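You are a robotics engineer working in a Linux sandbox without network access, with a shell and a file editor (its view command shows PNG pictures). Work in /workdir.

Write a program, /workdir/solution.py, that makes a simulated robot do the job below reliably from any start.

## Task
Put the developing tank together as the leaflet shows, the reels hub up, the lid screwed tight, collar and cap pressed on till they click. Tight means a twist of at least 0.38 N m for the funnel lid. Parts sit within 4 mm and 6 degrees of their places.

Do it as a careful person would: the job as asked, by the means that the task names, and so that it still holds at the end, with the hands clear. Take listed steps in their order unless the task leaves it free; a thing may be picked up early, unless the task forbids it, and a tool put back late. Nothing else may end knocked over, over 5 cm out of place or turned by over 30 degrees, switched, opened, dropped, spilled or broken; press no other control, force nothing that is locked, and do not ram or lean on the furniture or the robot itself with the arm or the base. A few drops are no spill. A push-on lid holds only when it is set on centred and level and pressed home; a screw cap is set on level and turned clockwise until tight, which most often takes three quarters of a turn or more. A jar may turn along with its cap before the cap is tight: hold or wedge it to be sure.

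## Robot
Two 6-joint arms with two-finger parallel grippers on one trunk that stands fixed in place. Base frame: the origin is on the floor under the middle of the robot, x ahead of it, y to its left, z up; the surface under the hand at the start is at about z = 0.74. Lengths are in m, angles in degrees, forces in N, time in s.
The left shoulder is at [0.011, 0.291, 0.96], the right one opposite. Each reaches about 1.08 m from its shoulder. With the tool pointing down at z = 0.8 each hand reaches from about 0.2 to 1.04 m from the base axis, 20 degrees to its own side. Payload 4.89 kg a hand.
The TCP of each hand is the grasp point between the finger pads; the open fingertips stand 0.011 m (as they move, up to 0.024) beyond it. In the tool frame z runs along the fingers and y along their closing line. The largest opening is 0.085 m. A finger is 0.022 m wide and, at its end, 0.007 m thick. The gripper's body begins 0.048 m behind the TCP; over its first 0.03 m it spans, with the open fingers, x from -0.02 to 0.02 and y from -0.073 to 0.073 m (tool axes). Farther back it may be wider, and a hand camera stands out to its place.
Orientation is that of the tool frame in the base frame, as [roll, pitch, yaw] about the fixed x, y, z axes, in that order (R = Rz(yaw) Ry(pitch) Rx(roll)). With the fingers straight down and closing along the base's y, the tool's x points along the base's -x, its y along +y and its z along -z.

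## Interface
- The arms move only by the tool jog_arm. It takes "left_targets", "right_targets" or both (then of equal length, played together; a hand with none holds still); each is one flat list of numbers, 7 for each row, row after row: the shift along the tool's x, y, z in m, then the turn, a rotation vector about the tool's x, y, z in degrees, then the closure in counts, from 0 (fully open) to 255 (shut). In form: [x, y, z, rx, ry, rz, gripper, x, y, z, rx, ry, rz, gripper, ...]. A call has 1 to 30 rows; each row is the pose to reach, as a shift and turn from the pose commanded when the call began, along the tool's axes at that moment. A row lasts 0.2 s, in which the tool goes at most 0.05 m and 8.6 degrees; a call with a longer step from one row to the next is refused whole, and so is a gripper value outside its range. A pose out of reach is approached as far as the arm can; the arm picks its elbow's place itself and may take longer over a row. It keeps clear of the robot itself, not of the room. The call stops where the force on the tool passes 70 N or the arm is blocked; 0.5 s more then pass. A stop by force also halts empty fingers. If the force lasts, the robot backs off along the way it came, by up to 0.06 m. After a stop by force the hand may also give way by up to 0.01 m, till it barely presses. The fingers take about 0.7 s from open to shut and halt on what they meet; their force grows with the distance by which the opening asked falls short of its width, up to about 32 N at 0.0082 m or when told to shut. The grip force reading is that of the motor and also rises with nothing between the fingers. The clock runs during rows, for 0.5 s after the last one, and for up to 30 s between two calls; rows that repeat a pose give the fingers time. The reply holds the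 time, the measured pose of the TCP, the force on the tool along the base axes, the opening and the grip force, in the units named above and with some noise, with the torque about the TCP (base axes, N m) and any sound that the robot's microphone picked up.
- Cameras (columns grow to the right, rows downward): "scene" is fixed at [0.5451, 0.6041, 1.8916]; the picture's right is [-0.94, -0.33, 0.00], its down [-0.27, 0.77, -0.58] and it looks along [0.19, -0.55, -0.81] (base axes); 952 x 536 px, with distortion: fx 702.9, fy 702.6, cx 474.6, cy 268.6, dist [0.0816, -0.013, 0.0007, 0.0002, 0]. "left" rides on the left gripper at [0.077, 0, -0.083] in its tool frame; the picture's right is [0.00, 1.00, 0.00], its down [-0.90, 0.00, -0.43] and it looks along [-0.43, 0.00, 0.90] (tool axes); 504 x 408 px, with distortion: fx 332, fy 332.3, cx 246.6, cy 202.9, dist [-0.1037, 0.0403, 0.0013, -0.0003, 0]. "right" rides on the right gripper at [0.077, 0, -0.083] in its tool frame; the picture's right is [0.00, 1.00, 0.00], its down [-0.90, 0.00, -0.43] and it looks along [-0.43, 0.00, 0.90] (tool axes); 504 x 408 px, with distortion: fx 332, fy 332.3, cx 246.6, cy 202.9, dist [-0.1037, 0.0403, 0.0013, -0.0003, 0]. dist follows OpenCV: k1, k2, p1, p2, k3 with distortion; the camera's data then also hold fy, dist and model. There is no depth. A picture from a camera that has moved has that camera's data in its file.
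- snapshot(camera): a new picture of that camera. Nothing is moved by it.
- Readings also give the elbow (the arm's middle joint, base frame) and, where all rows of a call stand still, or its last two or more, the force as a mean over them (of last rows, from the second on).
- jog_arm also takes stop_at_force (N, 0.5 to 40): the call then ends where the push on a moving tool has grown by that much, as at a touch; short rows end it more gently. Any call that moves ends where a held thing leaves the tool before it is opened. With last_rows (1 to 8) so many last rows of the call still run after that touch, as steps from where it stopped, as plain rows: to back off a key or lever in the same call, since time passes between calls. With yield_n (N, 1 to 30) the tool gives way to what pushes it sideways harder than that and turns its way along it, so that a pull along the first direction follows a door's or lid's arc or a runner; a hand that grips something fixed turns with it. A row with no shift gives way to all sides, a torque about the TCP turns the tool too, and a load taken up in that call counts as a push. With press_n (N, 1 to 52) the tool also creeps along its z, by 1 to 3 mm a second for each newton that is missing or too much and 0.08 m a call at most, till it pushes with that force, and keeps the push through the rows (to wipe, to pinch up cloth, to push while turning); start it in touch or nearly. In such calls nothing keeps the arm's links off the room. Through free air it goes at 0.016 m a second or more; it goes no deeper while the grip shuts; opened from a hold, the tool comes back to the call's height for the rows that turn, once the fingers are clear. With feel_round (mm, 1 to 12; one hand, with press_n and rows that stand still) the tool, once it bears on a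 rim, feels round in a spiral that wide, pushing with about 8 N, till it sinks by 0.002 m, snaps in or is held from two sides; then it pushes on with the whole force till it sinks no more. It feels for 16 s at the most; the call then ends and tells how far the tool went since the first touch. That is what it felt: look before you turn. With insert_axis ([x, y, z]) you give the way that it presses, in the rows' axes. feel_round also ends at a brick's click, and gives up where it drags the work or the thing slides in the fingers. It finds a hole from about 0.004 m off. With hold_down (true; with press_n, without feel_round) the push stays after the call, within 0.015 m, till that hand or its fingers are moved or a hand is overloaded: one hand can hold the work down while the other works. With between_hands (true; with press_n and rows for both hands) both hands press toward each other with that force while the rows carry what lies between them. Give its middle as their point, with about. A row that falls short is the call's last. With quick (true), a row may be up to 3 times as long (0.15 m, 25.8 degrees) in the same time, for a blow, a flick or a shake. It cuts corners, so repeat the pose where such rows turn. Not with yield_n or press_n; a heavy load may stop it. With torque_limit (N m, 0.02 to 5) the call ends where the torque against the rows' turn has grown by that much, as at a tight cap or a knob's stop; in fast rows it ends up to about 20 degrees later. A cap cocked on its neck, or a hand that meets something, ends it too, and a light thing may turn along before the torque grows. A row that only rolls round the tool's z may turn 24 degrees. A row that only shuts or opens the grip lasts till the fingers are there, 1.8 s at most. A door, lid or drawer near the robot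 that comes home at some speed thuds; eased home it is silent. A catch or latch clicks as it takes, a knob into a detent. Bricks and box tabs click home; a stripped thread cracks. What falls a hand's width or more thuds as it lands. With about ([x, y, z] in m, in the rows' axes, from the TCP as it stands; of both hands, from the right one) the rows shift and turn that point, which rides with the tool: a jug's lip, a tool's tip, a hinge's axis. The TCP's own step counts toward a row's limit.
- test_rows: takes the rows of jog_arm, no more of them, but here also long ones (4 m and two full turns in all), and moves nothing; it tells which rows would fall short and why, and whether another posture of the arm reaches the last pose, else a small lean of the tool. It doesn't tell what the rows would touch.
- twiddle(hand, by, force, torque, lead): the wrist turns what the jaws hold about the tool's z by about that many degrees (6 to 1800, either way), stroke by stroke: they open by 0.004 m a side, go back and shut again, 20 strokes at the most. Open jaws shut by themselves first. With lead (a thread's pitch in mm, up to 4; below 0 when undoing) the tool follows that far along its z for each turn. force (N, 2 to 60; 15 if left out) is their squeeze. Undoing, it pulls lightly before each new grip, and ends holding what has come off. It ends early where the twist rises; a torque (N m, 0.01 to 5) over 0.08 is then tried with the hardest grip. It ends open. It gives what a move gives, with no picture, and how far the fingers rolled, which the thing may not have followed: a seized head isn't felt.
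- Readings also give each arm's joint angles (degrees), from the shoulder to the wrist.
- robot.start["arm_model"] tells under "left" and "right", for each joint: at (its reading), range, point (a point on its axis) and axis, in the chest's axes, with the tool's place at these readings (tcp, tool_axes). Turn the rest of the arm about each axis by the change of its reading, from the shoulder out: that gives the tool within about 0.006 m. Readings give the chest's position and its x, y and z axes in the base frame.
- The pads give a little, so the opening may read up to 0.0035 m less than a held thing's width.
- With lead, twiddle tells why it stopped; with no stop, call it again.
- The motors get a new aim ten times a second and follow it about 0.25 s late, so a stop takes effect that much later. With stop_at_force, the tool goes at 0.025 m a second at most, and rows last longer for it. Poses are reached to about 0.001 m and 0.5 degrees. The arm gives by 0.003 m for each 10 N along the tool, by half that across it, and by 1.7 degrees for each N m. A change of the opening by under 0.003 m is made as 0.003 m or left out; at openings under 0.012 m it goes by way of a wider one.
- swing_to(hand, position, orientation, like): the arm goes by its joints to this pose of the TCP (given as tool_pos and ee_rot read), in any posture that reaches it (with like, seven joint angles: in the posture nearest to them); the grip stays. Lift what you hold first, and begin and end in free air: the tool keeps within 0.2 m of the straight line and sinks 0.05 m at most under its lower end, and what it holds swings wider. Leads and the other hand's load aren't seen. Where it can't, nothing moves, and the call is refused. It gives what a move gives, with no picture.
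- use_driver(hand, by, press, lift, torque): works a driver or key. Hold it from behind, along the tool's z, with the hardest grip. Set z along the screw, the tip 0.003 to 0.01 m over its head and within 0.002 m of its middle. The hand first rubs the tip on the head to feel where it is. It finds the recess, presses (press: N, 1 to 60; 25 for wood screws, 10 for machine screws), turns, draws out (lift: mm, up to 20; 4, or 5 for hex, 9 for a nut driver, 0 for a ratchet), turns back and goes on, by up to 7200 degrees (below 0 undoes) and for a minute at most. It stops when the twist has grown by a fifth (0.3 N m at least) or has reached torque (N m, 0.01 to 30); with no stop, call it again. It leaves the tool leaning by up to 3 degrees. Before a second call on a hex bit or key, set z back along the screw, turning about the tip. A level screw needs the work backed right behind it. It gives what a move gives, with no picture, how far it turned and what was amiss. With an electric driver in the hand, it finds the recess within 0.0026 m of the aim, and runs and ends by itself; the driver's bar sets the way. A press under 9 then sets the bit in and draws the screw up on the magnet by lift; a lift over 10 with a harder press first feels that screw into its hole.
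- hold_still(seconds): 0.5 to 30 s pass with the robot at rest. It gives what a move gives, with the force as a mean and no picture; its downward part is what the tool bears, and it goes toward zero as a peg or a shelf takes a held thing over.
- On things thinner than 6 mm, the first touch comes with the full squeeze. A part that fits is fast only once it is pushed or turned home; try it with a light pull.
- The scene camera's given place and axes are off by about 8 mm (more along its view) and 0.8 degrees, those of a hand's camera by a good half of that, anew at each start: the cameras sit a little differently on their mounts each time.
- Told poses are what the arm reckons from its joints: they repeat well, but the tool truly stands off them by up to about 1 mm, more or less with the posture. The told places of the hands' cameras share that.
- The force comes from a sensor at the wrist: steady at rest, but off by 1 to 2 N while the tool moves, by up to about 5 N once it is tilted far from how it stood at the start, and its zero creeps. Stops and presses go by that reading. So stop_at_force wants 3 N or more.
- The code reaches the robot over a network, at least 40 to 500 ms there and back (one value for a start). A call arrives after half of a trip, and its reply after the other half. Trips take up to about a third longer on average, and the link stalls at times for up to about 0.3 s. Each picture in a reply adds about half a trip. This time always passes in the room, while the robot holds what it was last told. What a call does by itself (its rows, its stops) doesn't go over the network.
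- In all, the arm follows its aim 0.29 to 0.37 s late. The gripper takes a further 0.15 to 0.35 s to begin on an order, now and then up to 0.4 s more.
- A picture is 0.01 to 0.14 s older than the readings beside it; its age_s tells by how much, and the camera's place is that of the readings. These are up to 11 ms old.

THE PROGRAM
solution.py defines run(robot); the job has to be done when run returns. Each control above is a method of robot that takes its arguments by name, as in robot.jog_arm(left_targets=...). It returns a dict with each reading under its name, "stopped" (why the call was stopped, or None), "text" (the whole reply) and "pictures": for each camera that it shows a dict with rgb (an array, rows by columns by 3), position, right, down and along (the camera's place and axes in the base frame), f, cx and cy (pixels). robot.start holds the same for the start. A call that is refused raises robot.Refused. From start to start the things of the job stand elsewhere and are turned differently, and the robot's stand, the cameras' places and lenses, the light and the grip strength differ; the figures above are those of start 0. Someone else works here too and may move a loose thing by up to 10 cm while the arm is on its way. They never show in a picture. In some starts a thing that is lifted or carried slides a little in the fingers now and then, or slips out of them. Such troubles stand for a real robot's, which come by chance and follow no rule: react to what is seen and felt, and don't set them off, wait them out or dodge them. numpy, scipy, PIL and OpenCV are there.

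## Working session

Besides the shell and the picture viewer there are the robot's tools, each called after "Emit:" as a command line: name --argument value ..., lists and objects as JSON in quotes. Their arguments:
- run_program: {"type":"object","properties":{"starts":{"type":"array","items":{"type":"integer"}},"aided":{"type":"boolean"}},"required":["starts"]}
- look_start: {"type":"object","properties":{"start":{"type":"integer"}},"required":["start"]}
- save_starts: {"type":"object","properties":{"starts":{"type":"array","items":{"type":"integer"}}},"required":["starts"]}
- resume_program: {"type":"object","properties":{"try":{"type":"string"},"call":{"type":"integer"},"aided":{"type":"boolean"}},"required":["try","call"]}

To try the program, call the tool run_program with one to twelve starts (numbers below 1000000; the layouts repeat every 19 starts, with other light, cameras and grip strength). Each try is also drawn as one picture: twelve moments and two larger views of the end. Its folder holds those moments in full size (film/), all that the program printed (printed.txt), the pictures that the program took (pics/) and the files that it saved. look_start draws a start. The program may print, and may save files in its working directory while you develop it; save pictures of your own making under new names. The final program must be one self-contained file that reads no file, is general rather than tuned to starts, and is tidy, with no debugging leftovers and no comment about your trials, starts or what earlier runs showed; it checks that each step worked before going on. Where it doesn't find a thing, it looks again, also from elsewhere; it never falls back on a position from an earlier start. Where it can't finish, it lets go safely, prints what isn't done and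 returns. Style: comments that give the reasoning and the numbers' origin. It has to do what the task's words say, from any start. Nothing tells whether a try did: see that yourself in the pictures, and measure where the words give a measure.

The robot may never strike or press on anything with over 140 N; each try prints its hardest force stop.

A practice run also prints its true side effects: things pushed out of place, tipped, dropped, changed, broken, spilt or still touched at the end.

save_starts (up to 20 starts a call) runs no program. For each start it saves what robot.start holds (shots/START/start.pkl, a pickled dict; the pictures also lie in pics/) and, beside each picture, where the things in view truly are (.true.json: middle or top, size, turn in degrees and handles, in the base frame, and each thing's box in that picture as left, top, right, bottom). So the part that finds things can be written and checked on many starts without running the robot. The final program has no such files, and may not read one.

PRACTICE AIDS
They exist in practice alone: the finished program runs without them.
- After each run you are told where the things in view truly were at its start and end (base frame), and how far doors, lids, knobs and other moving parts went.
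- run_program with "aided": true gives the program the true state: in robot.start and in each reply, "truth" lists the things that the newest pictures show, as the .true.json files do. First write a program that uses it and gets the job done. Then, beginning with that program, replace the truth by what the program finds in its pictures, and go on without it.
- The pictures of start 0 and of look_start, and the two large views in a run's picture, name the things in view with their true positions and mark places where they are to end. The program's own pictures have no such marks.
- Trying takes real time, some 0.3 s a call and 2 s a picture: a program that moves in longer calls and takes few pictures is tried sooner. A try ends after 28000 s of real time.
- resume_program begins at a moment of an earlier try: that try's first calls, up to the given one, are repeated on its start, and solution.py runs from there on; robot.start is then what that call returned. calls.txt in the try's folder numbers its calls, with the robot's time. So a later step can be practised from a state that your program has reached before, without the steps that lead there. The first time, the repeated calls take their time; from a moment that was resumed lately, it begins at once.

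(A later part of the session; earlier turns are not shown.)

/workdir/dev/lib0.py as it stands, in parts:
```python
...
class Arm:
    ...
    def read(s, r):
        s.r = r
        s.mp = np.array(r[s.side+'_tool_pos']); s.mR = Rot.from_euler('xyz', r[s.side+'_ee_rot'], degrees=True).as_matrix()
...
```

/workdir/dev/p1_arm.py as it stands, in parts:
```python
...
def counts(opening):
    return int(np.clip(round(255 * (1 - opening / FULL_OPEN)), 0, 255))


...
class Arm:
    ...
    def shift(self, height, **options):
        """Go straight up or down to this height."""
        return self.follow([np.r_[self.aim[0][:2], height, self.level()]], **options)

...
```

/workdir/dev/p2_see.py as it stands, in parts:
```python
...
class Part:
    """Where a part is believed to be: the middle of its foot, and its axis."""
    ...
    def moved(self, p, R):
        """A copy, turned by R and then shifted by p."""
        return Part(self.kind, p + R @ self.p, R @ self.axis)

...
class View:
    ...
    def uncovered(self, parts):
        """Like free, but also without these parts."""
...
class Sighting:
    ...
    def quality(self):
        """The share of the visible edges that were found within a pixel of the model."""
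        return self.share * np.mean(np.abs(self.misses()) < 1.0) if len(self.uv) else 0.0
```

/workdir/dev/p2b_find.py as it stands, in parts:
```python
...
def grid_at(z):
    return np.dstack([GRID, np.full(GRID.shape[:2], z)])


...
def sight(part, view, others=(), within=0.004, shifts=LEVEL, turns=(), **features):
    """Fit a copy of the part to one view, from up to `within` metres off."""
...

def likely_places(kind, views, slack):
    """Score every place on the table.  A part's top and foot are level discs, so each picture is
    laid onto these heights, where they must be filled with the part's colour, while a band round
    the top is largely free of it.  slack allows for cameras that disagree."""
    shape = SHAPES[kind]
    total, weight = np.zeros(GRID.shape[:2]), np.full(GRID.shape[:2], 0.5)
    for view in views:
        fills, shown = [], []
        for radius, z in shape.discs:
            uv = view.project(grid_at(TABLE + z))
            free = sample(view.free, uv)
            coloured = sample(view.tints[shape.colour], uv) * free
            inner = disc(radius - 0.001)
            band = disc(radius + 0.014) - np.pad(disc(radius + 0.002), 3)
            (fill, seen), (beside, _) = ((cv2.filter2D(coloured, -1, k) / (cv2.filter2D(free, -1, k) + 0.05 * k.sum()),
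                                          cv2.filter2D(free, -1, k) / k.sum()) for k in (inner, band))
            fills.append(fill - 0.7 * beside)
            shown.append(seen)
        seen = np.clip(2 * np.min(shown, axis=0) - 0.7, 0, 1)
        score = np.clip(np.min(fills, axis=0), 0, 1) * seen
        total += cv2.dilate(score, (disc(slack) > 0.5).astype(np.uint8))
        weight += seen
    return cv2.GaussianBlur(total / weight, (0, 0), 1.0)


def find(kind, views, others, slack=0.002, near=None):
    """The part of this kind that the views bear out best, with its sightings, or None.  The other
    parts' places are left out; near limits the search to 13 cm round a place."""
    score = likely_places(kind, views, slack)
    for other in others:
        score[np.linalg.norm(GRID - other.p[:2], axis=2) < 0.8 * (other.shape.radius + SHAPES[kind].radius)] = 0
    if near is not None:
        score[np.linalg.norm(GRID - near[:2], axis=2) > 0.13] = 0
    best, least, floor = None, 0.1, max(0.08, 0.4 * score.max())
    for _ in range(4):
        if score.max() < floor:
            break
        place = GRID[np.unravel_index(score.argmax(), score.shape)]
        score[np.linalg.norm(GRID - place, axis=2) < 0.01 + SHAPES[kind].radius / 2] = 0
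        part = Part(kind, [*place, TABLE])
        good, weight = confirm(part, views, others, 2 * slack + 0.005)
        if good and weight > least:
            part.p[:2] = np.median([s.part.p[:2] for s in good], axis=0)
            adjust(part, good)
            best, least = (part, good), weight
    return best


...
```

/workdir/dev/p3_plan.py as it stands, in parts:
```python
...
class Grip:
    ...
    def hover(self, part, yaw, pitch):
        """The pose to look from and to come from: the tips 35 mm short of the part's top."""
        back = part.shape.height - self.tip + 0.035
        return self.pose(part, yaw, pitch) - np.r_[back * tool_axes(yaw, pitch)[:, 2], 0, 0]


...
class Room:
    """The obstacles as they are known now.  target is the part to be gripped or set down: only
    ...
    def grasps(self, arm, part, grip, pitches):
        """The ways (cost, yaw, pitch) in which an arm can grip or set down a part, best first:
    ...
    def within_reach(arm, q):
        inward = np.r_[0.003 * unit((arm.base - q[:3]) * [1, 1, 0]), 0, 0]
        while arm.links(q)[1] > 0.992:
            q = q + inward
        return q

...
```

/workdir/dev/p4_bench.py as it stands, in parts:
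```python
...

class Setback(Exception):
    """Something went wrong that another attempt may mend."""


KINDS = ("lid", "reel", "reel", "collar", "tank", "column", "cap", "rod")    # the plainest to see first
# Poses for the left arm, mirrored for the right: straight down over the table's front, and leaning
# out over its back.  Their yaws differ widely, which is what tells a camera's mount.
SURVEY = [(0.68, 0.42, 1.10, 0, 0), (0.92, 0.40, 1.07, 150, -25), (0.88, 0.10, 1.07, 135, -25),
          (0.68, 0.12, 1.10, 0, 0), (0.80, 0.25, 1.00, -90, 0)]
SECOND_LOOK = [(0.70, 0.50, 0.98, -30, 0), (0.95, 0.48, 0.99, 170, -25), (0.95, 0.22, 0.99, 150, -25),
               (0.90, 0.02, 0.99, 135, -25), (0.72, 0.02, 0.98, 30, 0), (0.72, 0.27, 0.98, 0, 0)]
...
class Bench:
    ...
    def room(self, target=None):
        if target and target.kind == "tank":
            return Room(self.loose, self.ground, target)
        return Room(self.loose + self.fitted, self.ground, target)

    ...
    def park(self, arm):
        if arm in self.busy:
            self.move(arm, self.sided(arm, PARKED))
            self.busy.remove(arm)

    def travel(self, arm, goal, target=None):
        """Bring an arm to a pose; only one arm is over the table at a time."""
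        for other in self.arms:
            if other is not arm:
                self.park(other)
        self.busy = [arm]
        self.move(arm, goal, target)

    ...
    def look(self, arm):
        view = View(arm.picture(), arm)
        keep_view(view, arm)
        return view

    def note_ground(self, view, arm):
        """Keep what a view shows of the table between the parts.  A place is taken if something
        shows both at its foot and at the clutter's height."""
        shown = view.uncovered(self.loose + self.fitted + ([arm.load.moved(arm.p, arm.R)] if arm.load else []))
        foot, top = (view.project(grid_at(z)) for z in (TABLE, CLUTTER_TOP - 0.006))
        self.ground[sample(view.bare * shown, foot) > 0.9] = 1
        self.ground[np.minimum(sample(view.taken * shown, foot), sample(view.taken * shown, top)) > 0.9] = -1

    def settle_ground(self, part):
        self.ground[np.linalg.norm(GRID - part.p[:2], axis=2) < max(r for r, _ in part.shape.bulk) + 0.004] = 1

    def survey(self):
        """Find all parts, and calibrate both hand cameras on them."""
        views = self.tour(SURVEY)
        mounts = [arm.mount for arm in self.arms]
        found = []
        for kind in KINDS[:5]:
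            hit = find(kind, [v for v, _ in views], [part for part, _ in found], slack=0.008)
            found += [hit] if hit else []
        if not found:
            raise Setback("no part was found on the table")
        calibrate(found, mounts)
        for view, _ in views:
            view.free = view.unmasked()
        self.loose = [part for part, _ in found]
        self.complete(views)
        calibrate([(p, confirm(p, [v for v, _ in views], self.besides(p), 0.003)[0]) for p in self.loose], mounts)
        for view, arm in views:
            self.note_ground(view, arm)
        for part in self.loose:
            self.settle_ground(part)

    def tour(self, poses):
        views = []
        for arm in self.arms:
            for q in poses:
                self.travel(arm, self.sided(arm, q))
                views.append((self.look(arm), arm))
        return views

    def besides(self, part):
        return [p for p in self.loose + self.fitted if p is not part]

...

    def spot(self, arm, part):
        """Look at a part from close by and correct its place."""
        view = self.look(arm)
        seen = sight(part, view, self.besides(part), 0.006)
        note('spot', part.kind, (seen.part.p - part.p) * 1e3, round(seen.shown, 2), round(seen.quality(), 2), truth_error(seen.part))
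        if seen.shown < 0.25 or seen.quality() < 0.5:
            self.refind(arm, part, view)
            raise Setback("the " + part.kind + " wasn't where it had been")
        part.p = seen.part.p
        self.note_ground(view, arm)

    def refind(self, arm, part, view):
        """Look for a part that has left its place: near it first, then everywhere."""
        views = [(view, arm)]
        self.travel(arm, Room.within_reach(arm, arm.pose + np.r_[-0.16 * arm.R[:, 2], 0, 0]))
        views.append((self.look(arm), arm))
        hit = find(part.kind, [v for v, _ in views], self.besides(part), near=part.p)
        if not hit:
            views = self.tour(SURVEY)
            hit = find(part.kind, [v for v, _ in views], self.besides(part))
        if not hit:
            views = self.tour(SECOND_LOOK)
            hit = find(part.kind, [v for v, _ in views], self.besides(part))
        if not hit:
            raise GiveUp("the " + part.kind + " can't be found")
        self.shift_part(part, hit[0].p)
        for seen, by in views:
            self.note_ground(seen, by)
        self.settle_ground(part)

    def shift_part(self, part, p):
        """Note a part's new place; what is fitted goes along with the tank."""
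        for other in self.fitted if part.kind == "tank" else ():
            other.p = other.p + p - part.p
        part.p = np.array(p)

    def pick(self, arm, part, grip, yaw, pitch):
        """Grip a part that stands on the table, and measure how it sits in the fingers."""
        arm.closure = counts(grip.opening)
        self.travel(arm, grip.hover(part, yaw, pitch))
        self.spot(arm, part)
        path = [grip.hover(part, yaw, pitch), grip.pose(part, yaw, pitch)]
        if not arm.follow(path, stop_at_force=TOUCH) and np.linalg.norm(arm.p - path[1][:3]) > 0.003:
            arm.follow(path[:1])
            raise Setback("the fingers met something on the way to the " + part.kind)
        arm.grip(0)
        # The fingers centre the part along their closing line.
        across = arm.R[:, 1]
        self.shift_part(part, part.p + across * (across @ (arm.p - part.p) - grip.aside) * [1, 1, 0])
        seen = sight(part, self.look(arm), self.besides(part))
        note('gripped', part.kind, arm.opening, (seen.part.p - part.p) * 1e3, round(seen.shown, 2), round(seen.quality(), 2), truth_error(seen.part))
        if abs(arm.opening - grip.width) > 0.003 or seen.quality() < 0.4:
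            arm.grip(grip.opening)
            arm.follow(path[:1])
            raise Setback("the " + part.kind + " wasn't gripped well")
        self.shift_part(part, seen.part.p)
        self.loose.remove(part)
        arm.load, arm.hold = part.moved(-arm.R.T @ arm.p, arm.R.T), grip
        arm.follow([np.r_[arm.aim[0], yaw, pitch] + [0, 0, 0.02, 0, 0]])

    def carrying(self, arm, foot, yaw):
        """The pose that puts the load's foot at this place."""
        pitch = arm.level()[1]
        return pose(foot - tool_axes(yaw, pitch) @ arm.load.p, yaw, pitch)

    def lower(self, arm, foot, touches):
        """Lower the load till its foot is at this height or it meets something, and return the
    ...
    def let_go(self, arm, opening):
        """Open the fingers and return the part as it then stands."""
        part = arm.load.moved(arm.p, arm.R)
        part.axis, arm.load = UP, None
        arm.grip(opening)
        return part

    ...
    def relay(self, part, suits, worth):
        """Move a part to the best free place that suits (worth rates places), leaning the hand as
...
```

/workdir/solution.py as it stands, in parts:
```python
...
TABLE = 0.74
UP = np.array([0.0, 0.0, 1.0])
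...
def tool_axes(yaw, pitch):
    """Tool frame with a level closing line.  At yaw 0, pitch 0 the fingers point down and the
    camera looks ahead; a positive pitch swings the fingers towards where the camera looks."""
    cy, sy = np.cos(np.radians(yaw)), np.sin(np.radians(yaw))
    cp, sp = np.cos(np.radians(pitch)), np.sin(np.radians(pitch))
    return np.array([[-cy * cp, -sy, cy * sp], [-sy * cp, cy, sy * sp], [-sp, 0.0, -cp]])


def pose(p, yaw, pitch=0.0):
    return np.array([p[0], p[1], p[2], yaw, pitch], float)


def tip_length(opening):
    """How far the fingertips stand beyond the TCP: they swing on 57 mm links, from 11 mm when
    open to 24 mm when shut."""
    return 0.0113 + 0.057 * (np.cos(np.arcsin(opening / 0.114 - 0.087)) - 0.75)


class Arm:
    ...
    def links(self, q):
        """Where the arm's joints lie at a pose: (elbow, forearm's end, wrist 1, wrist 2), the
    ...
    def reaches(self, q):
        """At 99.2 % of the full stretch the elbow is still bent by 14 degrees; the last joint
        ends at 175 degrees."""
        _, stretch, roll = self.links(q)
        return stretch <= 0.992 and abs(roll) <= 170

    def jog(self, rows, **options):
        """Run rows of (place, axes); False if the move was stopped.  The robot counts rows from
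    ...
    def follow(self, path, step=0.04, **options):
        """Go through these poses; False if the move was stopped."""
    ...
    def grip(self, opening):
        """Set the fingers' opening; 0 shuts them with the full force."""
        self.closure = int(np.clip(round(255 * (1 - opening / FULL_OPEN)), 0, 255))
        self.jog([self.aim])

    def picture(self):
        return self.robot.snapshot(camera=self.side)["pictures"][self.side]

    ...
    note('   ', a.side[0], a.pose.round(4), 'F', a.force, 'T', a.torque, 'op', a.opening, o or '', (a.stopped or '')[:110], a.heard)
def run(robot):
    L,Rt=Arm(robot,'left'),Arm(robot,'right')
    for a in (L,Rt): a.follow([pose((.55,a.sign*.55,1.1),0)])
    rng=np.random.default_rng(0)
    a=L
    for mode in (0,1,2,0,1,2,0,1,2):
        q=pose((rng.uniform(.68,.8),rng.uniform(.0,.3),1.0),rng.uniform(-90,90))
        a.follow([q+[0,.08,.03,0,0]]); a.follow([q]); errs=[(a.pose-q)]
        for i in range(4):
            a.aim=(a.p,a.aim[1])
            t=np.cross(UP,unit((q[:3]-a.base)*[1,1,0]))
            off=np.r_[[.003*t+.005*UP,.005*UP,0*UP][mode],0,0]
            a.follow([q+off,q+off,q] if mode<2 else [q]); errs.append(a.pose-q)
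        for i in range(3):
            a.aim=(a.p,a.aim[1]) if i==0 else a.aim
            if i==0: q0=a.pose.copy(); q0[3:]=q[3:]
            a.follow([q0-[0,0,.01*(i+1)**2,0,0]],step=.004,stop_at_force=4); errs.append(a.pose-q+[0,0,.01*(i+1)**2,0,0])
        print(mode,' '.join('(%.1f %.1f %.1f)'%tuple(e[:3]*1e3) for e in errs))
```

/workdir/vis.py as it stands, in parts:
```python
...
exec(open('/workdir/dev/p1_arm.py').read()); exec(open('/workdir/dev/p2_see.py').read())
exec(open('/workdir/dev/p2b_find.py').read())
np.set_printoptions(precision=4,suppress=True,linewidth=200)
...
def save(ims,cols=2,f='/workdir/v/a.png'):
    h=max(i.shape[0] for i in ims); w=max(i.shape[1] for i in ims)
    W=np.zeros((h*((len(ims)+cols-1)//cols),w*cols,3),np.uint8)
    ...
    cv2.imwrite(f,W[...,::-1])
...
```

```bash
cd /workdir; python3 - <<'E'
s=open('dev/p2b_find.py').read()
s=s.replace("def likely_places(kind, views, slack):","def likely_places(kind, views, slack, foot):").replace("grid_at(TABLE + z))","grid_at(foot + z))").replace("slack=0.002, near=None):","slack=0.002, near=None, foot=TABLE):").replace("likely_places(kind, views, slack)\n","likely_places(kind, views, slack, foot)\n").replace("Part(kind, [*place, TABLE])","Part(kind, [*place, foot])")
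s=s.replace("    for other in others:\n        score[","    for other in others if foot == TABLE else ():\n        score[")
open('dev/p2b_find.py','w').write(s)
s=open('dev/p4_bench.py').read()
s=s.replace('''class Setback(Exception):
    """Something went wrong that another attempt may mend."""
''','''class Setback(Exception):
    """Something went wrong that another attempt may mend."""


class GiveUp(Exception):
    """The job can't be finished."""
''')
s=s.replace('''        keep_view(view, arm)
        return view
''','''        keep_view(view, arm)
        if arm.load:
            self.watch_load(arm, view)
            view.free = view.uncovered([arm.load.moved(arm.p, arm.R)])
        return view

    def watch_load(self, arm, view):
        """Check that the load still sits in the fingers as it did."""
        held = arm.load.moved(arm.p, arm.R)
        seen = sight(held, view, within=0.002)
        full = sight(held, view, within=0.008, shifts=np.eye(3), turns=[arm.R[:, 1]])
        note('load', held.kind, arm.opening, arm.R.T @ (seen.part.p - held.p) * 1e3, round(seen.shown, 2), round(seen.quality(), 2), 'full', arm.R.T @ (full.part.p - held.p) * 1e3, np.degrees(arm.R.T @ (full.part.axis - held.axis)), round(full.quality(), 2), truth_error(held))
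''')
s=s.replace('''        shown = view.uncovered(self.loose + self.fitted + ([arm.load.moved(arm.p, arm.R)] if arm.load else []))''','''        shown = view.uncovered(self.loose + self.fitted)''')
s=s.replace("def note_ground(self, view, arm):","def note_ground(self, view):").replace("self.note_ground(view, arm)","self.note_ground(view)")
s=s.replace("[v for v, _ in views]","views").replace("for view, _ in views:","for view in views:").replace("for view, arm in views:","for view in views:").replace("views.append((self.look(arm), arm))","views.append(self.look(arm))")
i=s.index('    def spot(self'); j=s.index('    def shift_part')
s=s[:i]+'''    def spot(self, arm, part):
        """Look at a part from close by, correct its place and return the view."""
        view = self.look(arm)
        mark = self.mark(part)
        seen = sight(mark, view, self.besides(mark), 0.006)
        note('spot', mark.kind, (seen.part.p - mark.p) * 1e3, round(seen.shown, 2), round(seen.quality(), 2), truth_error(seen.part))
        if seen.shown < 0.2 or seen.quality() < 0.5:
            self.refind(arm, part, view)
            raise Setback("the " + part.kind + " wasn't where it had been")
        self.shift_part(part, part.p + seen.part.p - mark.p)
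        self.note_ground(view)
        return view

    def mark(self, part):
        """What a part is seen by: itself, but the tank by its lid once that is on."""
        return next((p for p in self.fitted if p.kind == "lid" and part.kind == "tank"), part)

    def refind(self, arm, part, view):
        """Look for a part that has left its place: near it first, then everywhere."""
        mark = self.mark(part)
        others = [p for p in self.besides(part) if part.kind != "tank" or p in self.loose]
        self.travel(arm, Room.within_reach(arm, arm.pose + np.r_[-0.14 * arm.R[:, 2], 0, 0]))
        views = [view, self.look(arm)]
        hit = find(mark.kind, views, others, near=part.p, foot=mark.p[2])
        for poses in (SURVEY, SECOND_LOOK):
            if not hit:
                views = self.tour(poses)
                hit = find(mark.kind, views, others, foot=mark.p[2])
        if not hit:
            raise GiveUp("the " + part.kind + " can't be found")
        note('refound', part.kind, (hit[0].p - mark.p) * 1e3, truth_error(hit[0]))
        self.shift_part(part, part.p + hit[0].p - mark.p)
        for seen in views:
            self.note_ground(seen)
        self.settle_ground(part)

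'''+s[j:]
s=s.replace('''        arm.closure = counts(grip.opening)
        self.travel(arm, grip.hover(part, yaw, pitch))''','''        arm.closure = counts(grip.opening)
        self.travel(arm, grip.hover(part, yaw, pitch))''')
open('dev/p4_bench.py','w').write(s)
E
cat > dev/p5_job.py <<'E'


# ---------------------------------------------------------------------------------- the job

class Step:
    """One step of the leaflet.  All heights are those of the part's foot over the table: seat is
    where it ends, release where the fingers let go, and touches where it may first meet something,
    the highest first.  opening frees the part without touching the tank."""

    def __init__(self, kind, seat, release, touches, opening):
        self.kind, self.seat, self.release, self.touches, self.opening = kind, seat, release, touches, opening
        self.grip = GRIPS[kind]
        self.hover = touches[0] + 0.012


# The gripper's links would meet the tank's rim before the first reel is down, and the fingers
# don't fit into the lid's neck with the rod: these two slide the rest of the way, guided.
STEPS = [Step("column", 0.004, 0.004, [0.146, 0.012, 0.004], 0.04),
         Step("reel", 0.008, 0.060, [0.146, 0.138], 0.043),
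         Step("reel", 0.062, 0.062, [0.146, 0.138, 0.062], 0.043),
         Step("collar", 0.116, 0.118, [0.146, 0.138, 0.118], 0.046),
         Step("lid", 0.132, 0.135, [0.146, 0.135], 0.07),
         Step("rod", 0.105, 0.126, [0.176, 0.15, 0.14], 0.03),
         Step("cap", 0.164, 0.1655, [0.176, 0.1655], 0.075)]
TIGHT = 0.52    # N m: a third over the 0.38 asked, and under the 0.7 at which the fingers slip
HOLD_DOWN = 50  # N: so pressed, the tank holds on the table up to about 0.65 N m
GIVE = 0.0003   # m by which the arm gives for each N along the tool


class Job(Bench):

    def serves(self, arm, step, place):
        """Whether an arm reaches over a tank at this place with the step's part upright."""
        height = TABLE + step.hover + step.grip.tip + tip_length(step.grip.width)
        return arm.links(pose((*place[:2], height), 0))[1] <= 0.988

    def fetch(self, step):
        """Get the step's part upright into a hand that reaches the tank, and return that arm."""
        if not any(self.serves(arm, step, self.tank.p) for arm in self.arms):
            start = self.tank.p[:2]
            self.relay(self.tank, lambda there, _: any(self.serves(arm, STEPS[0], there.p + [0.008, 0, 0]) for arm in self.arms),
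                       lambda places: -3 * np.linalg.norm(places - start, axis=1))
        arms = [arm for arm in self.arms if self.serves(arm, step, self.tank.p)]

        def ways(part, room):
            return [(cost - 0.2 * (arm in self.busy), yaw, arm, part)
                    for arm in arms for cost, yaw, _ in room.grasps(arm, part, step.grip, [0])[:1]]

        for _ in range(2):
            parts = [p for p in self.loose if p.kind == step.kind]
            direct = [way for part in parts for way in ways(part, self.room(part))]
            if direct:
                _, yaw, arm, part = min(direct, key=lambda way: way[0])
                self.pick(arm, part, step.grip, yaw, 0)
                return arm
            part = min(parts, key=lambda p: np.linalg.norm(p.p - self.tank.p))

            def worth(places):
                reach = np.min([np.linalg.norm(places - arm.base[:2], axis=1) for arm in arms], axis=0)
                return -0.3 * np.linalg.norm(places - part.p[:2], axis=1) - 10 * np.maximum(reach - 0.87, 0)

            self.relay(part, ways, worth)
        raise Setback("no hand reaches both the " + step.kind + " and the tank")

    def aim_at_tank(self, arm, step):
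        """Look past the load at the tank, and return the pose that holds it over its place."""
        plane = arm.pose[3] - arm.links(arm.pose)[2]
        # The lid is set on with the wrist wound back, so that its whole range is left for screwing.
        yaw = self.yaw_for(arm, 160 if step.kind == "lid" else np.clip(arm.pose[3] - plane, -150, 150))
        over = self.carrying(arm, self.tank.p + UP * step.hover, yaw)
        R = tool_axes(yaw, 0)
        aside = {"reel": 0.085, "lid": 0.1, "collar": 0.055, "cap": 0.055}.get(step.kind, 0)
        looks = [over + np.r_[side * aside * R[:, 1] - 0.2 * aside * R[:, 0] + 0.15 * aside * UP, 0, 0] for side in (1, -1)]
        self.travel(arm, Room.within_reach(arm, min(looks, key=lambda q: arm.links(q)[1])))
        view = self.spot(arm, self.tank)
        centre = self.tank.p
        if step.kind in ("reel", "collar"):
            column = self.fitted[0]
            seen = sight(column, view, self.besides(column), outline=False)
            note('column top', (seen.part.p - column.p) * 1e3, (seen.part.p - self.tank.p) * 1e3, round(seen.shown, 2), round(seen.quality(), 2))
            if seen.shown > 0.5 and seen.quality() > 0.5:
                column.p = seen.part.p
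            centre = column.p
        return self.carrying(arm, np.r_[centre[:2], TABLE + step.hover], yaw)

    def yaw_for(self, arm, roll):
        """The yaw over the tank at which the wrist's last joint stands at this angle."""
        return roll - arm.links(pose((*self.tank.p[:2], 0.95), 0))[2]

    def insert(self, arm, step):
        over = self.aim_at_tank(arm, step)
        if not arm.reaches(over):
            raise Setback("the tank is out of this arm's reach")
        arm.follow([np.r_[over[:2], max(over[2], arm.p[2]), over[3:]], over], step=0.02)
        rest, arm.heard = (arm.force[2], arm.torque[2]), ""
        slides = step.release > step.seat + 0.005
        foot = self.lower(arm, TABLE + step.release - (0 if slides else 0.003), TABLE + np.array(step.touches[step.kind in ("column", "collar"):]))
        note('lowered', step.kind, round(foot - TABLE, 4), step.release, arm.force)
        if foot > TABLE + step.release + 0.0025:
            arm.shift(over[2])
            raise Setback("the " + step.kind + " caught on the way in")
        if step.kind == "lid":
            self.screw(arm, rest)
        self.ease(arm, rest)
        part = self.let_go(arm, step.opening)
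        part.p[2] = TABLE + step.seat
        self.fitted.append(part)
        if step.kind in ("collar", "cap"):
            self.press_home(arm, part, step, rest)
        self.inspect(arm, part, step)

    def ease(self, arm, rest):
        """Draw the hand up till it no longer presses."""
        for _ in range(4):
            if arm.force[2] - rest[0] < 3:
                return
            arm.shift(arm.aim[0][2] + GIVE * (arm.force[2] - rest[0] - 1))

    def press_home(self, arm, part, step, rest):
        """Press a part on with the fingertips till it clicks; they straddle the column's top."""
        top = TABLE + step.release + part.shape.height + (0.003 if part.kind == "cap" else 0)
        if "snap" not in arm.heard:
            arm.shift(top + 0.004 + tip_length(0.029))
            arm.grip(0.029)
        for force in (35, 50):
            if "snap" in arm.heard:
                return
            arm.jog([arm.aim] * 8, press_n=force)
            note('pressed', part.kind, arm.p[2] - tip_length(0.029) - top, arm.heard)
            self.ease(arm, rest)
        if "snap" not in arm.heard:
            raise GiveUp("the " + part.kind + " didn't click")

    def screw(self, arm, rest):
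        """Turn the lid clockwise about its own axis.  The hand presses the tank onto the table, so
        that it can't turn along: lightly while the thread takes, then hard."""
        def turn_by(angle, pace, force, limit):
            foot = arm.load.moved(*arm.aim).p
            angle = min(angle, arm.links(arm.pose)[2] + 168)
            path = [self.carrying(arm, foot, arm.pose[3] - a) for a in np.linspace(0, angle, int(angle / pace) + 2)[1:]]
            arm.jog([(q[:3], tool_axes(q[3], 0)) for q in path], press_n=force, torque_limit=limit)
            return arm.torque[2] - rest[1]

        twist = turn_by(45, 7.5, 12, 0.2)
        for _ in range(16):
            if twist >= TIGHT - 0.04:
                note('tight', twist, arm.load.moved(arm.p, arm.R).p[2] - TABLE)
                return
            if arm.links(arm.pose)[2] < -160:
                self.regrip(arm, rest)
            # Past the seat the twist grows by 0.027 N m a degree, and a stop comes 0.3 s late.
            twist = turn_by(170, 6, HOLD_DOWN, 0.1) if twist < 0.15 else turn_by(25, 1, HOLD_DOWN, max(TIGHT - 0.04 - twist, 0.02))
        raise GiveUp("the lid didn't come tight")

    def regrip(self, arm, rest):
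        """Let go of the lid, wind the wrist back and take it again."""
        self.ease(arm, rest)
        foot = arm.load.moved(arm.p, arm.R).p
        arm.grip(0.06)
        arm.follow([self.carrying(arm, foot + 0.003 * UP, yaw) for yaw in np.linspace(arm.pose[3], self.yaw_for(arm, 160), 45)])
        arm.grip(0)

    def inspect(self, arm, part, step):
        """Draw the hand out and check the part's seat in a picture."""
        arm.shift(max(arm.p[2], TABLE + 0.205, part.p[2] + part.shape.height + 0.06))
        arm.closure = 0
        view = self.look(arm)
        tank = sight(self.tank, view, self.besides(self.tank))
        seen = sight(part, view, self.besides(part), outline=part.kind not in ("column", "rod"))
        full = sight(part, view, self.besides(part), shifts=np.eye(3), outline=part.kind not in ("column", "rod"))
        note('inspect', part.kind, 'tank', (tank.part.p - self.tank.p) * 1e3, round(tank.shown, 2), round(tank.quality(), 2), 'part', (seen.part.p - self.tank.p) * 1e3, round(seen.shown, 2), round(seen.quality(), 2), 'full', (full.part.p - part.p) * 1e3, round(full.quality(), 2))
        note_truth()
        if tank.shown > 0.3 and tank.quality() > 0.6:
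            self.shift_part(self.tank, tank.part.p)
        if seen.shown > 0.3 and seen.quality() > 0.6:
            part.p = seen.part.p

    def recover(self):
        for arm in self.arms:
            if arm.load and abs(arm.opening - arm.hold.width) > 0.004:
                raise GiveUp("the " + arm.load.kind + " slipped out")

    def do(self, step):
        for _ in range(6):
            try:
                arm = next((arm for arm in self.arms if arm.load), None) or self.fetch(step)
                self.insert(arm, step)
                return
            except Setback as trouble:
                print("Trying again:", trouble)
                note('SETBACK', trouble)
                self.recover()
        raise GiveUp("the " + step.kind + " could not be fitted")


def run(robot):
    job = Job(robot)
    try:
        job.survey()
        for step in STEPS:
            note('STEP', step.kind)
            job.do(step)
        print("The tank is put together.")
    except (GiveUp, Setback) as trouble:
        print("Not finished:", trouble)
    for arm in job.arms:
        job.park(arm)
    finish_debug(job)
E
cat > dev/dbg.py <<'E'

import pickle
np.set_printoptions(precision=2, suppress=True, linewidth=200)
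LOG = open('log.txt', 'a', buffering=1)
KEPT, TRUTH, CALLS = [], [], [0]
def note(*a): print(*a, file=LOG)
def log(a, o):
    note('    #%d' % CALLS[0], a.side[0], '%.4f %.4f %.4f %.1f %.1f' % tuple(a.pose), 'F', a.force, 'T', a.torque, 'op', a.opening, o or '', (a.stopped or '')[:130], a.heard)
class Spy:
    def __init__(s, robot): s.r = robot; s.start = robot.start; s.Refused = robot.Refused
    def __getattr__(s, name):
        def call(**k):
            r = getattr(s.r, name)(**k); CALLS[0] += 1
            if name == 'snapshot':
                s.pic = r['pictures'][k['camera']]; TRUTH[:] = r.get('truth') or []
            return r
        return call
def keep_view(view, arm):
    KEPT.append(dict(side=arm.side, pic=arm.robot.pic, p=arm.p, R=arm.R, opening=arm.opening, truth=list(TRUTH), mount=arm.mount.copy(), call=CALLS[0],
                     at=arm.camera_at, axes=arm.camera_axes, load=arm.load and (arm.load.kind, arm.load.p, arm.load.axis)))
    note('    view', len(KEPT) - 1, '#%d' % CALLS[0])
def truth_error(part):
    c = part.p + part.axis * (part.shape.height + .002) / 2
    t = [t for t in TRUTH if t['name'].split()[-1] == part.kind]
    if not t: return ''
    t = min(t, key=lambda t: np.linalg.norm(t['centre'] - c))
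    return 'ERR %s tilt %s' % ((c - t['centre']) * 1e3, t['tilt'])
def note_truth():
    T = [t for t in TRUTH if t['name'].split()[-1] == 'tank']
    if T: note('  truth', [(t['name'].split()[-1], list(((np.array(t['centre']) - T[0]['centre'])[:2] * 1e3).round().astype(int).tolist()), t['foot_top_z'][0], t['tilt']) for t in TRUTH if np.linalg.norm((np.array(t['centre']) - T[0]['centre'])[:2]) < .04])
def finish_debug(job):
    pickle.dump(KEPT, open('views.pkl', 'wb')); np.save('ground.npy', job.ground)
E
cat > build.py <<'E'
import sys,re
P=['p1_arm','p2_see','p2b_find','p3_plan','p4_bench','p5_job']
src=[open(f'/workdir/dev/{p}.py').read() for p in P]
if 'final' in sys.argv:
    s=''.join(src)
    s=''.join(l for l in s.splitlines(True) if not re.match(r'\s+(note|log|keep_view|note_truth|finish_debug)\(',l))
else:
    s=src[0]+open('/workdir/dev/dbg.py').read()+''.join(src[1:])
    s=s.replace('job = Job(robot)','job = Job(Spy(robot))')
    s=s.replace('def run(robot):','def run(robot):\n    try:\n        run0(robot)\n    finally:\n        pickle.dump(KEPT, open("views.pkl", "wb"))\n\n\ndef run0(robot):')
    for a in sys.argv[1:]: s+=open(a).read()
open('/workdir/solution.py','w').write(s)
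compile(s,'s','exec'); print(len(s.splitlines()),'lines')
E
python3 build.py; python3 -m pyflakes solution.py 2>&1 | head
```

```text
1188 lines
python3.13: No module named pyflakes
```

```bash
cd /workdir; ls; ls dev runs; cat build.py; cat dev/dbg.py; cat dev/p1_arm.py
```

```text
build.py
dev
geo.py
mont.py
pics
runs
shots
solution.py
start0
t1.py
t2.py
t3.py
t4.py
t5.py
t6.py
t7.py
t8.py
v
vis.py
dev:
dbg.py
e10.py
e11.py
e12.py
e13.py
e2.py
e3.py
e4.py
e5.py
e6.py
e7.py
e8.py
e9.py
lib0.py
p1_arm.py
p2_see.py
p2b_find.py
p3_plan.py
p4_bench.py
p5_job.py

runs:
002_start0
003_start10
004_start8
005_start8
006_start8
007_start8
008_start8
009_start8
010_start8
011_start0
011_start12
011_start15
011_start17
011_start18
011_start4
012_start8
013_start0
013_start11
013_start12
013_start15
013_start17
013_start18
013_start3
013_start4
013_start5
013_start6
013_start8
013_start9
014_start18
014_start8
import sys,re
P=['p1_arm','p2_see','p2b_find','p3_plan','p4_bench','p5_job']
src=[open(f'/workdir/dev/{p}.py').read() for p in P]
if 'final' in sys.argv:
    s=''.join(src)
    s=''.join(l for l in s.splitlines(True) if not re.match(r'\s+(note|log|keep_view|note_truth|finish_debug)\(',l))
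else:
    s=src[0]+open('/workdir/dev/dbg.py').read()+''.join(src[1:])
    s=s.replace('job = Job(robot)','job = Job(Spy(robot))')
    s=s.replace('def run(robot):','def run(robot):\n    try:\n        run0(robot)\n    finally:\n        pickle.dump(KEPT, open("views.pkl", "wb"))\n\n\ndef run0(robot):')
    for a in sys.argv[1:]: s+=open(a).read()
open('/workdir/solution.py','w').write(s)
compile(s,'s','exec'); print(len(s.splitlines()),'lines')

import pickle
np.set_printoptions(precision=2, suppress=True, linewidth=200)
LOG = open('log.txt', 'a', buffering=1)
KEPT, TRUTH, CALLS = [], [], [0]
def note(*a): print(*a, file=LOG)
def log(a, o):
    note('    #%d' % CALLS[0], a.side[0], '%.4f %.4f %.4f %.1f %.1f' % tuple(a.pose), 'F', a.force, 'T', a.torque, 'op', a.opening, o or '', (a.stopped or '')[:130], a.heard)
class Spy:
    def __init__(s, robot): s.r = robot; s.start = robot.start; s.Refused = robot.Refused
    def __getattr__(s, name):
        def call(**k):
            r = getattr(s.r, name)(**k); CALLS[0] += 1
            if name == 'snapshot':
                s.pic = r['pictures'][k['camera']]; TRUTH[:] = r.get('truth') or []
            return r
        return call
def keep_view(view, arm):
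    KEPT.append(dict(side=arm.side, pic=arm.robot.pic, p=arm.p, R=arm.R, opening=arm.opening, truth=list(TRUTH), mount=arm.mount.copy(), call=CALLS[0],
                     at=arm.camera_at, axes=arm.camera_axes, load=arm.load and (arm.load.kind, arm.load.p, arm.load.axis)))
    note('    view', len(KEPT) - 1, '#%d' % CALLS[0])
def truth_error(part):
    c = part.p + part.axis * (part.shape.height + .002) / 2
    t = [t for t in TRUTH if t['name'].split()[-1] == part.kind]
    if not t: return ''
    t = min(t, key=lambda t: np.linalg.norm(t['centre'] - c))
    return 'ERR %s tilt %s' % ((c - t['centre']) * 1e3, t['tilt'])
def note_truth():
    T = [t for t in TRUTH if t['name'].split()[-1] == 'tank']
    if T: note('  truth', [(t['name'].split()[-1], list(((np.array(t['centre']) - T[0]['centre'])[:2] * 1e3).round().astype(int).tolist()), t['foot_top_z'][0], t['tilt']) for t in TRUTH if np.linalg.norm((np.array(t['centre']) - T[0]['centre'])[:2]) < .04])
def finish_debug(job):
    pickle.dump(KEPT, open('views.pkl', 'wb')); np.save('ground.npy', job.ground)
import cv2
import numpy as np
from scipy.optimize import least_squares
from scipy.spatial.transform import Rotation

TABLE = 0.74
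UP = np.array([0.0, 0.0, 1.0])
FULL_OPEN = 0.0853


def unit(v):
    return v / np.maximum(np.linalg.norm(v, axis=-1, keepdims=True), 1e-12)


def turn(rotvec):
    return Rotation.from_rotvec(rotvec).as_matrix()


def tool_axes(yaw, pitch):
    """Tool frame with a level closing line.  At yaw 0, pitch 0 the fingers point down and the
    camera looks ahead; a positive pitch swings the fingers towards where the camera looks."""
    cy, sy = np.cos(np.radians(yaw)), np.sin(np.radians(yaw))
    cp, sp = np.cos(np.radians(pitch)), np.sin(np.radians(pitch))
    return np.array([[-cy * cp, -sy, cy * sp], [-sy * cp, cy, sy * sp], [-sp, 0.0, -cp]])


def pose(p, yaw, pitch=0.0):
    return np.array([p[0], p[1], p[2], yaw, pitch], float)


def between(a, b, step=0.04, degrees=7.5):
    """Poses from just after a to b, at most step metres and so many degrees apart."""
    d = b - a
    count = int(np.ceil(max(np.linalg.norm(d[:3]) / step, np.hypot(d[3], d[4]) / degrees) - 1e-6))
    return [a + d * i / count for i in range(1, count + 1)]


def counts(opening):
    return int(np.clip(round(255 * (1 - opening / FULL_OPEN)), 0, 255))


def tip_length(opening):
    """How far the fingertips stand beyond the TCP: they swing on 57 mm links, from 11 mm when
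    open to 24 mm when shut."""
    return 0.0113 + 0.057 * (np.cos(np.arcsin(opening / 0.114 - 0.087)) - 0.75)


class Arm:
    """One arm: its readings, its reach and its moves."""

    def __init__(self, robot, side):
        self.robot, self.side = robot, side
        self.sign = 1.0 if side == "left" else -1.0
        model = robot.start["arm_model"][side]
        point = np.array(model["point"]) + robot.start["chest position"]
        across = np.array(model["axis"][1])
        self.base = point[0]
        flat = point - np.outer((point - self.base) @ across, across)
        self.upper, self.fore = np.linalg.norm(flat[3] - flat[1]), np.linalg.norm(flat[4] - flat[3])
        self.offset = abs((point[5] - self.base) @ across)
        tcp = np.array(model["tcp"]) + robot.start["chest position"]
        self.hand = (tcp - point[5]) @ model["tool_axes"][2]
        self.wrist = np.linalg.norm(np.cross(tcp - point[5], model["tool_axes"][2]))
        self.closure = 0
        self.heard = ""
        self.take(robot.start)
        self.aim = self.p, self.R
        # The camera is rigid on the hand; mount is the correction that calibration finds for it.
        camera = robot.start["pictures"][side]
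        axes = np.column_stack([camera[k] for k in ("right", "down", "along")])
        self.camera_at = self.R.T @ (camera["position"] - self.p)
        self.camera_axes = Rotation.from_matrix(self.R.T @ axes).as_matrix()
        self.mount = np.zeros(6)
        self.load = None        # the part in the fingers, in the tool's axes

    def take(self, reply):
        """Keep this arm's readings of a reply."""
        side = self.side
        self.p = np.array(reply[side + "_tool_pos"])
        self.R = Rotation.from_euler("xyz", reply[side + "_ee_rot"], degrees=True).as_matrix()
        self.force = np.array(reply[side + "_ft_force"])
        self.torque = np.array(reply[side + "_torque"])
        self.opening = reply[side + "_opening"]
        self.stopped = reply["stopped"]
        self.heard += str(reply.get("heard", ""))
        # The yaw is kept unwrapped, on the same side of the wrist's end stops as the last joint.
        yaw = np.degrees(np.arctan2(-self.R[0, 1], self.R[1, 1]))
        joints = reply[side + "_joint angles"]
        about = self.sign * (joints[6] - joints[0])
        yaw += 360 * np.round((about - yaw) / 360)
        self.pose = pose(self.p, yaw, np.degrees(np.arctan2(-self.R[2, 0], -self.R[2, 2])))

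    def links(self, q):
        """Where the arm's joints lie at a pose: (elbow, forearm's end, wrist 1, wrist 2), the
        share of the arm's full stretch that it takes, and the last joint's angle."""
        R = tool_axes(q[3], q[4])
        wrist2 = q[:3] - self.hand * R[:, 2]
        d = wrist2 - self.base
        plane = np.arctan2(d[1], d[0]) + self.sign * np.arcsin(self.offset / np.hypot(d[0], d[1]))
        out = np.array([np.cos(plane), np.sin(plane), 0.0])
        across = np.array([-out[1], out[0], 0.0])
        fifth = unit(np.cross(R[:, 2], across))
        wrist1 = wrist2 - self.wrist * fifth
        end = wrist1 + self.sign * self.offset * across
        span = np.linalg.norm(end - self.base)
        along = (end - self.base) / span
        a = (span ** 2 + self.upper ** 2 - self.fore ** 2) / (2 * span)
        elbow = self.base + a * along + np.sqrt(max(self.upper ** 2 - a * a, 0)) * np.cross(along, across)
        roll = np.degrees(np.arctan2(-fifth @ R[:, 1], -fifth @ R[:, 0]))
        roll += 360 * np.round((q[3] - np.degrees(plane) - roll) / 360)
        return np.array([elbow, end, wrist1, wrist2]), span / (self.upper + self.fore), roll

    def reaches(self, q):
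        """At 99.2 % of the full stretch the elbow is still bent by 14 degrees; the last joint
        ends at 175 degrees."""
        _, stretch, roll = self.links(q)
        return stretch <= 0.992 and abs(roll) <= 170

    def jog(self, rows, **options):
        """Run rows of (place, axes); False if the move was stopped.  The robot counts rows from
        the pose last commanded, which it doesn't tell.  So that pose is tracked: after a plain
        move it is the last row, drawn a little towards the reading, and else the reading."""
        p, R = self.aim
        flat = [float(v) for row_p, row_R in rows
                for v in (*R.T @ (row_p - p), *Rotation.from_matrix(R.T @ row_R).as_rotvec(degrees=True), self.closure)]
        self.take(self.robot.jog_arm(**{self.side + "_targets": flat}, **options))
        p, R = rows[-1]
        shift, twist = self.p - p, Rotation.from_matrix(R.T @ self.R).as_rotvec()
        plain = not self.stopped and "press_n" not in options
        share = 0.3 if plain and np.linalg.norm(shift) < 0.0015 and np.linalg.norm(twist) < 0.015 else 1.0
        self.aim = p + share * shift, R @ turn(share * twist)
        log(self, options)
        return not self.stopped

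    def follow(self, path, step=0.04, **options):
        """Go through these poses; False if the move was stopped."""
        corners = [self.pose, *path]
        rows = [(q[:3], tool_axes(q[3], q[4])) for a, b in zip(corners, path) for q in between(a, b, step) or [b]]
        return all(self.jog(rows[i:i + 30], **options) for i in range(0, len(rows), 30))

    def grip(self, opening):
        """Set the fingers' opening; 0 shuts them with the full force."""
        self.closure = counts(opening)
        self.jog([self.aim])

    def shift(self, height, **options):
        """Go straight up or down to this height."""
        return self.follow([np.r_[self.aim[0][:2], height, self.level()]], **options)

    def level(self):
        """The present yaw and pitch, the pitch as planned: a whole multiple of 5 degrees."""
        return self.pose[3], 5 * round(self.pose[4] / 5)

    def picture(self):
        return self.robot.snapshot(camera=self.side)["pictures"][self.side]
```

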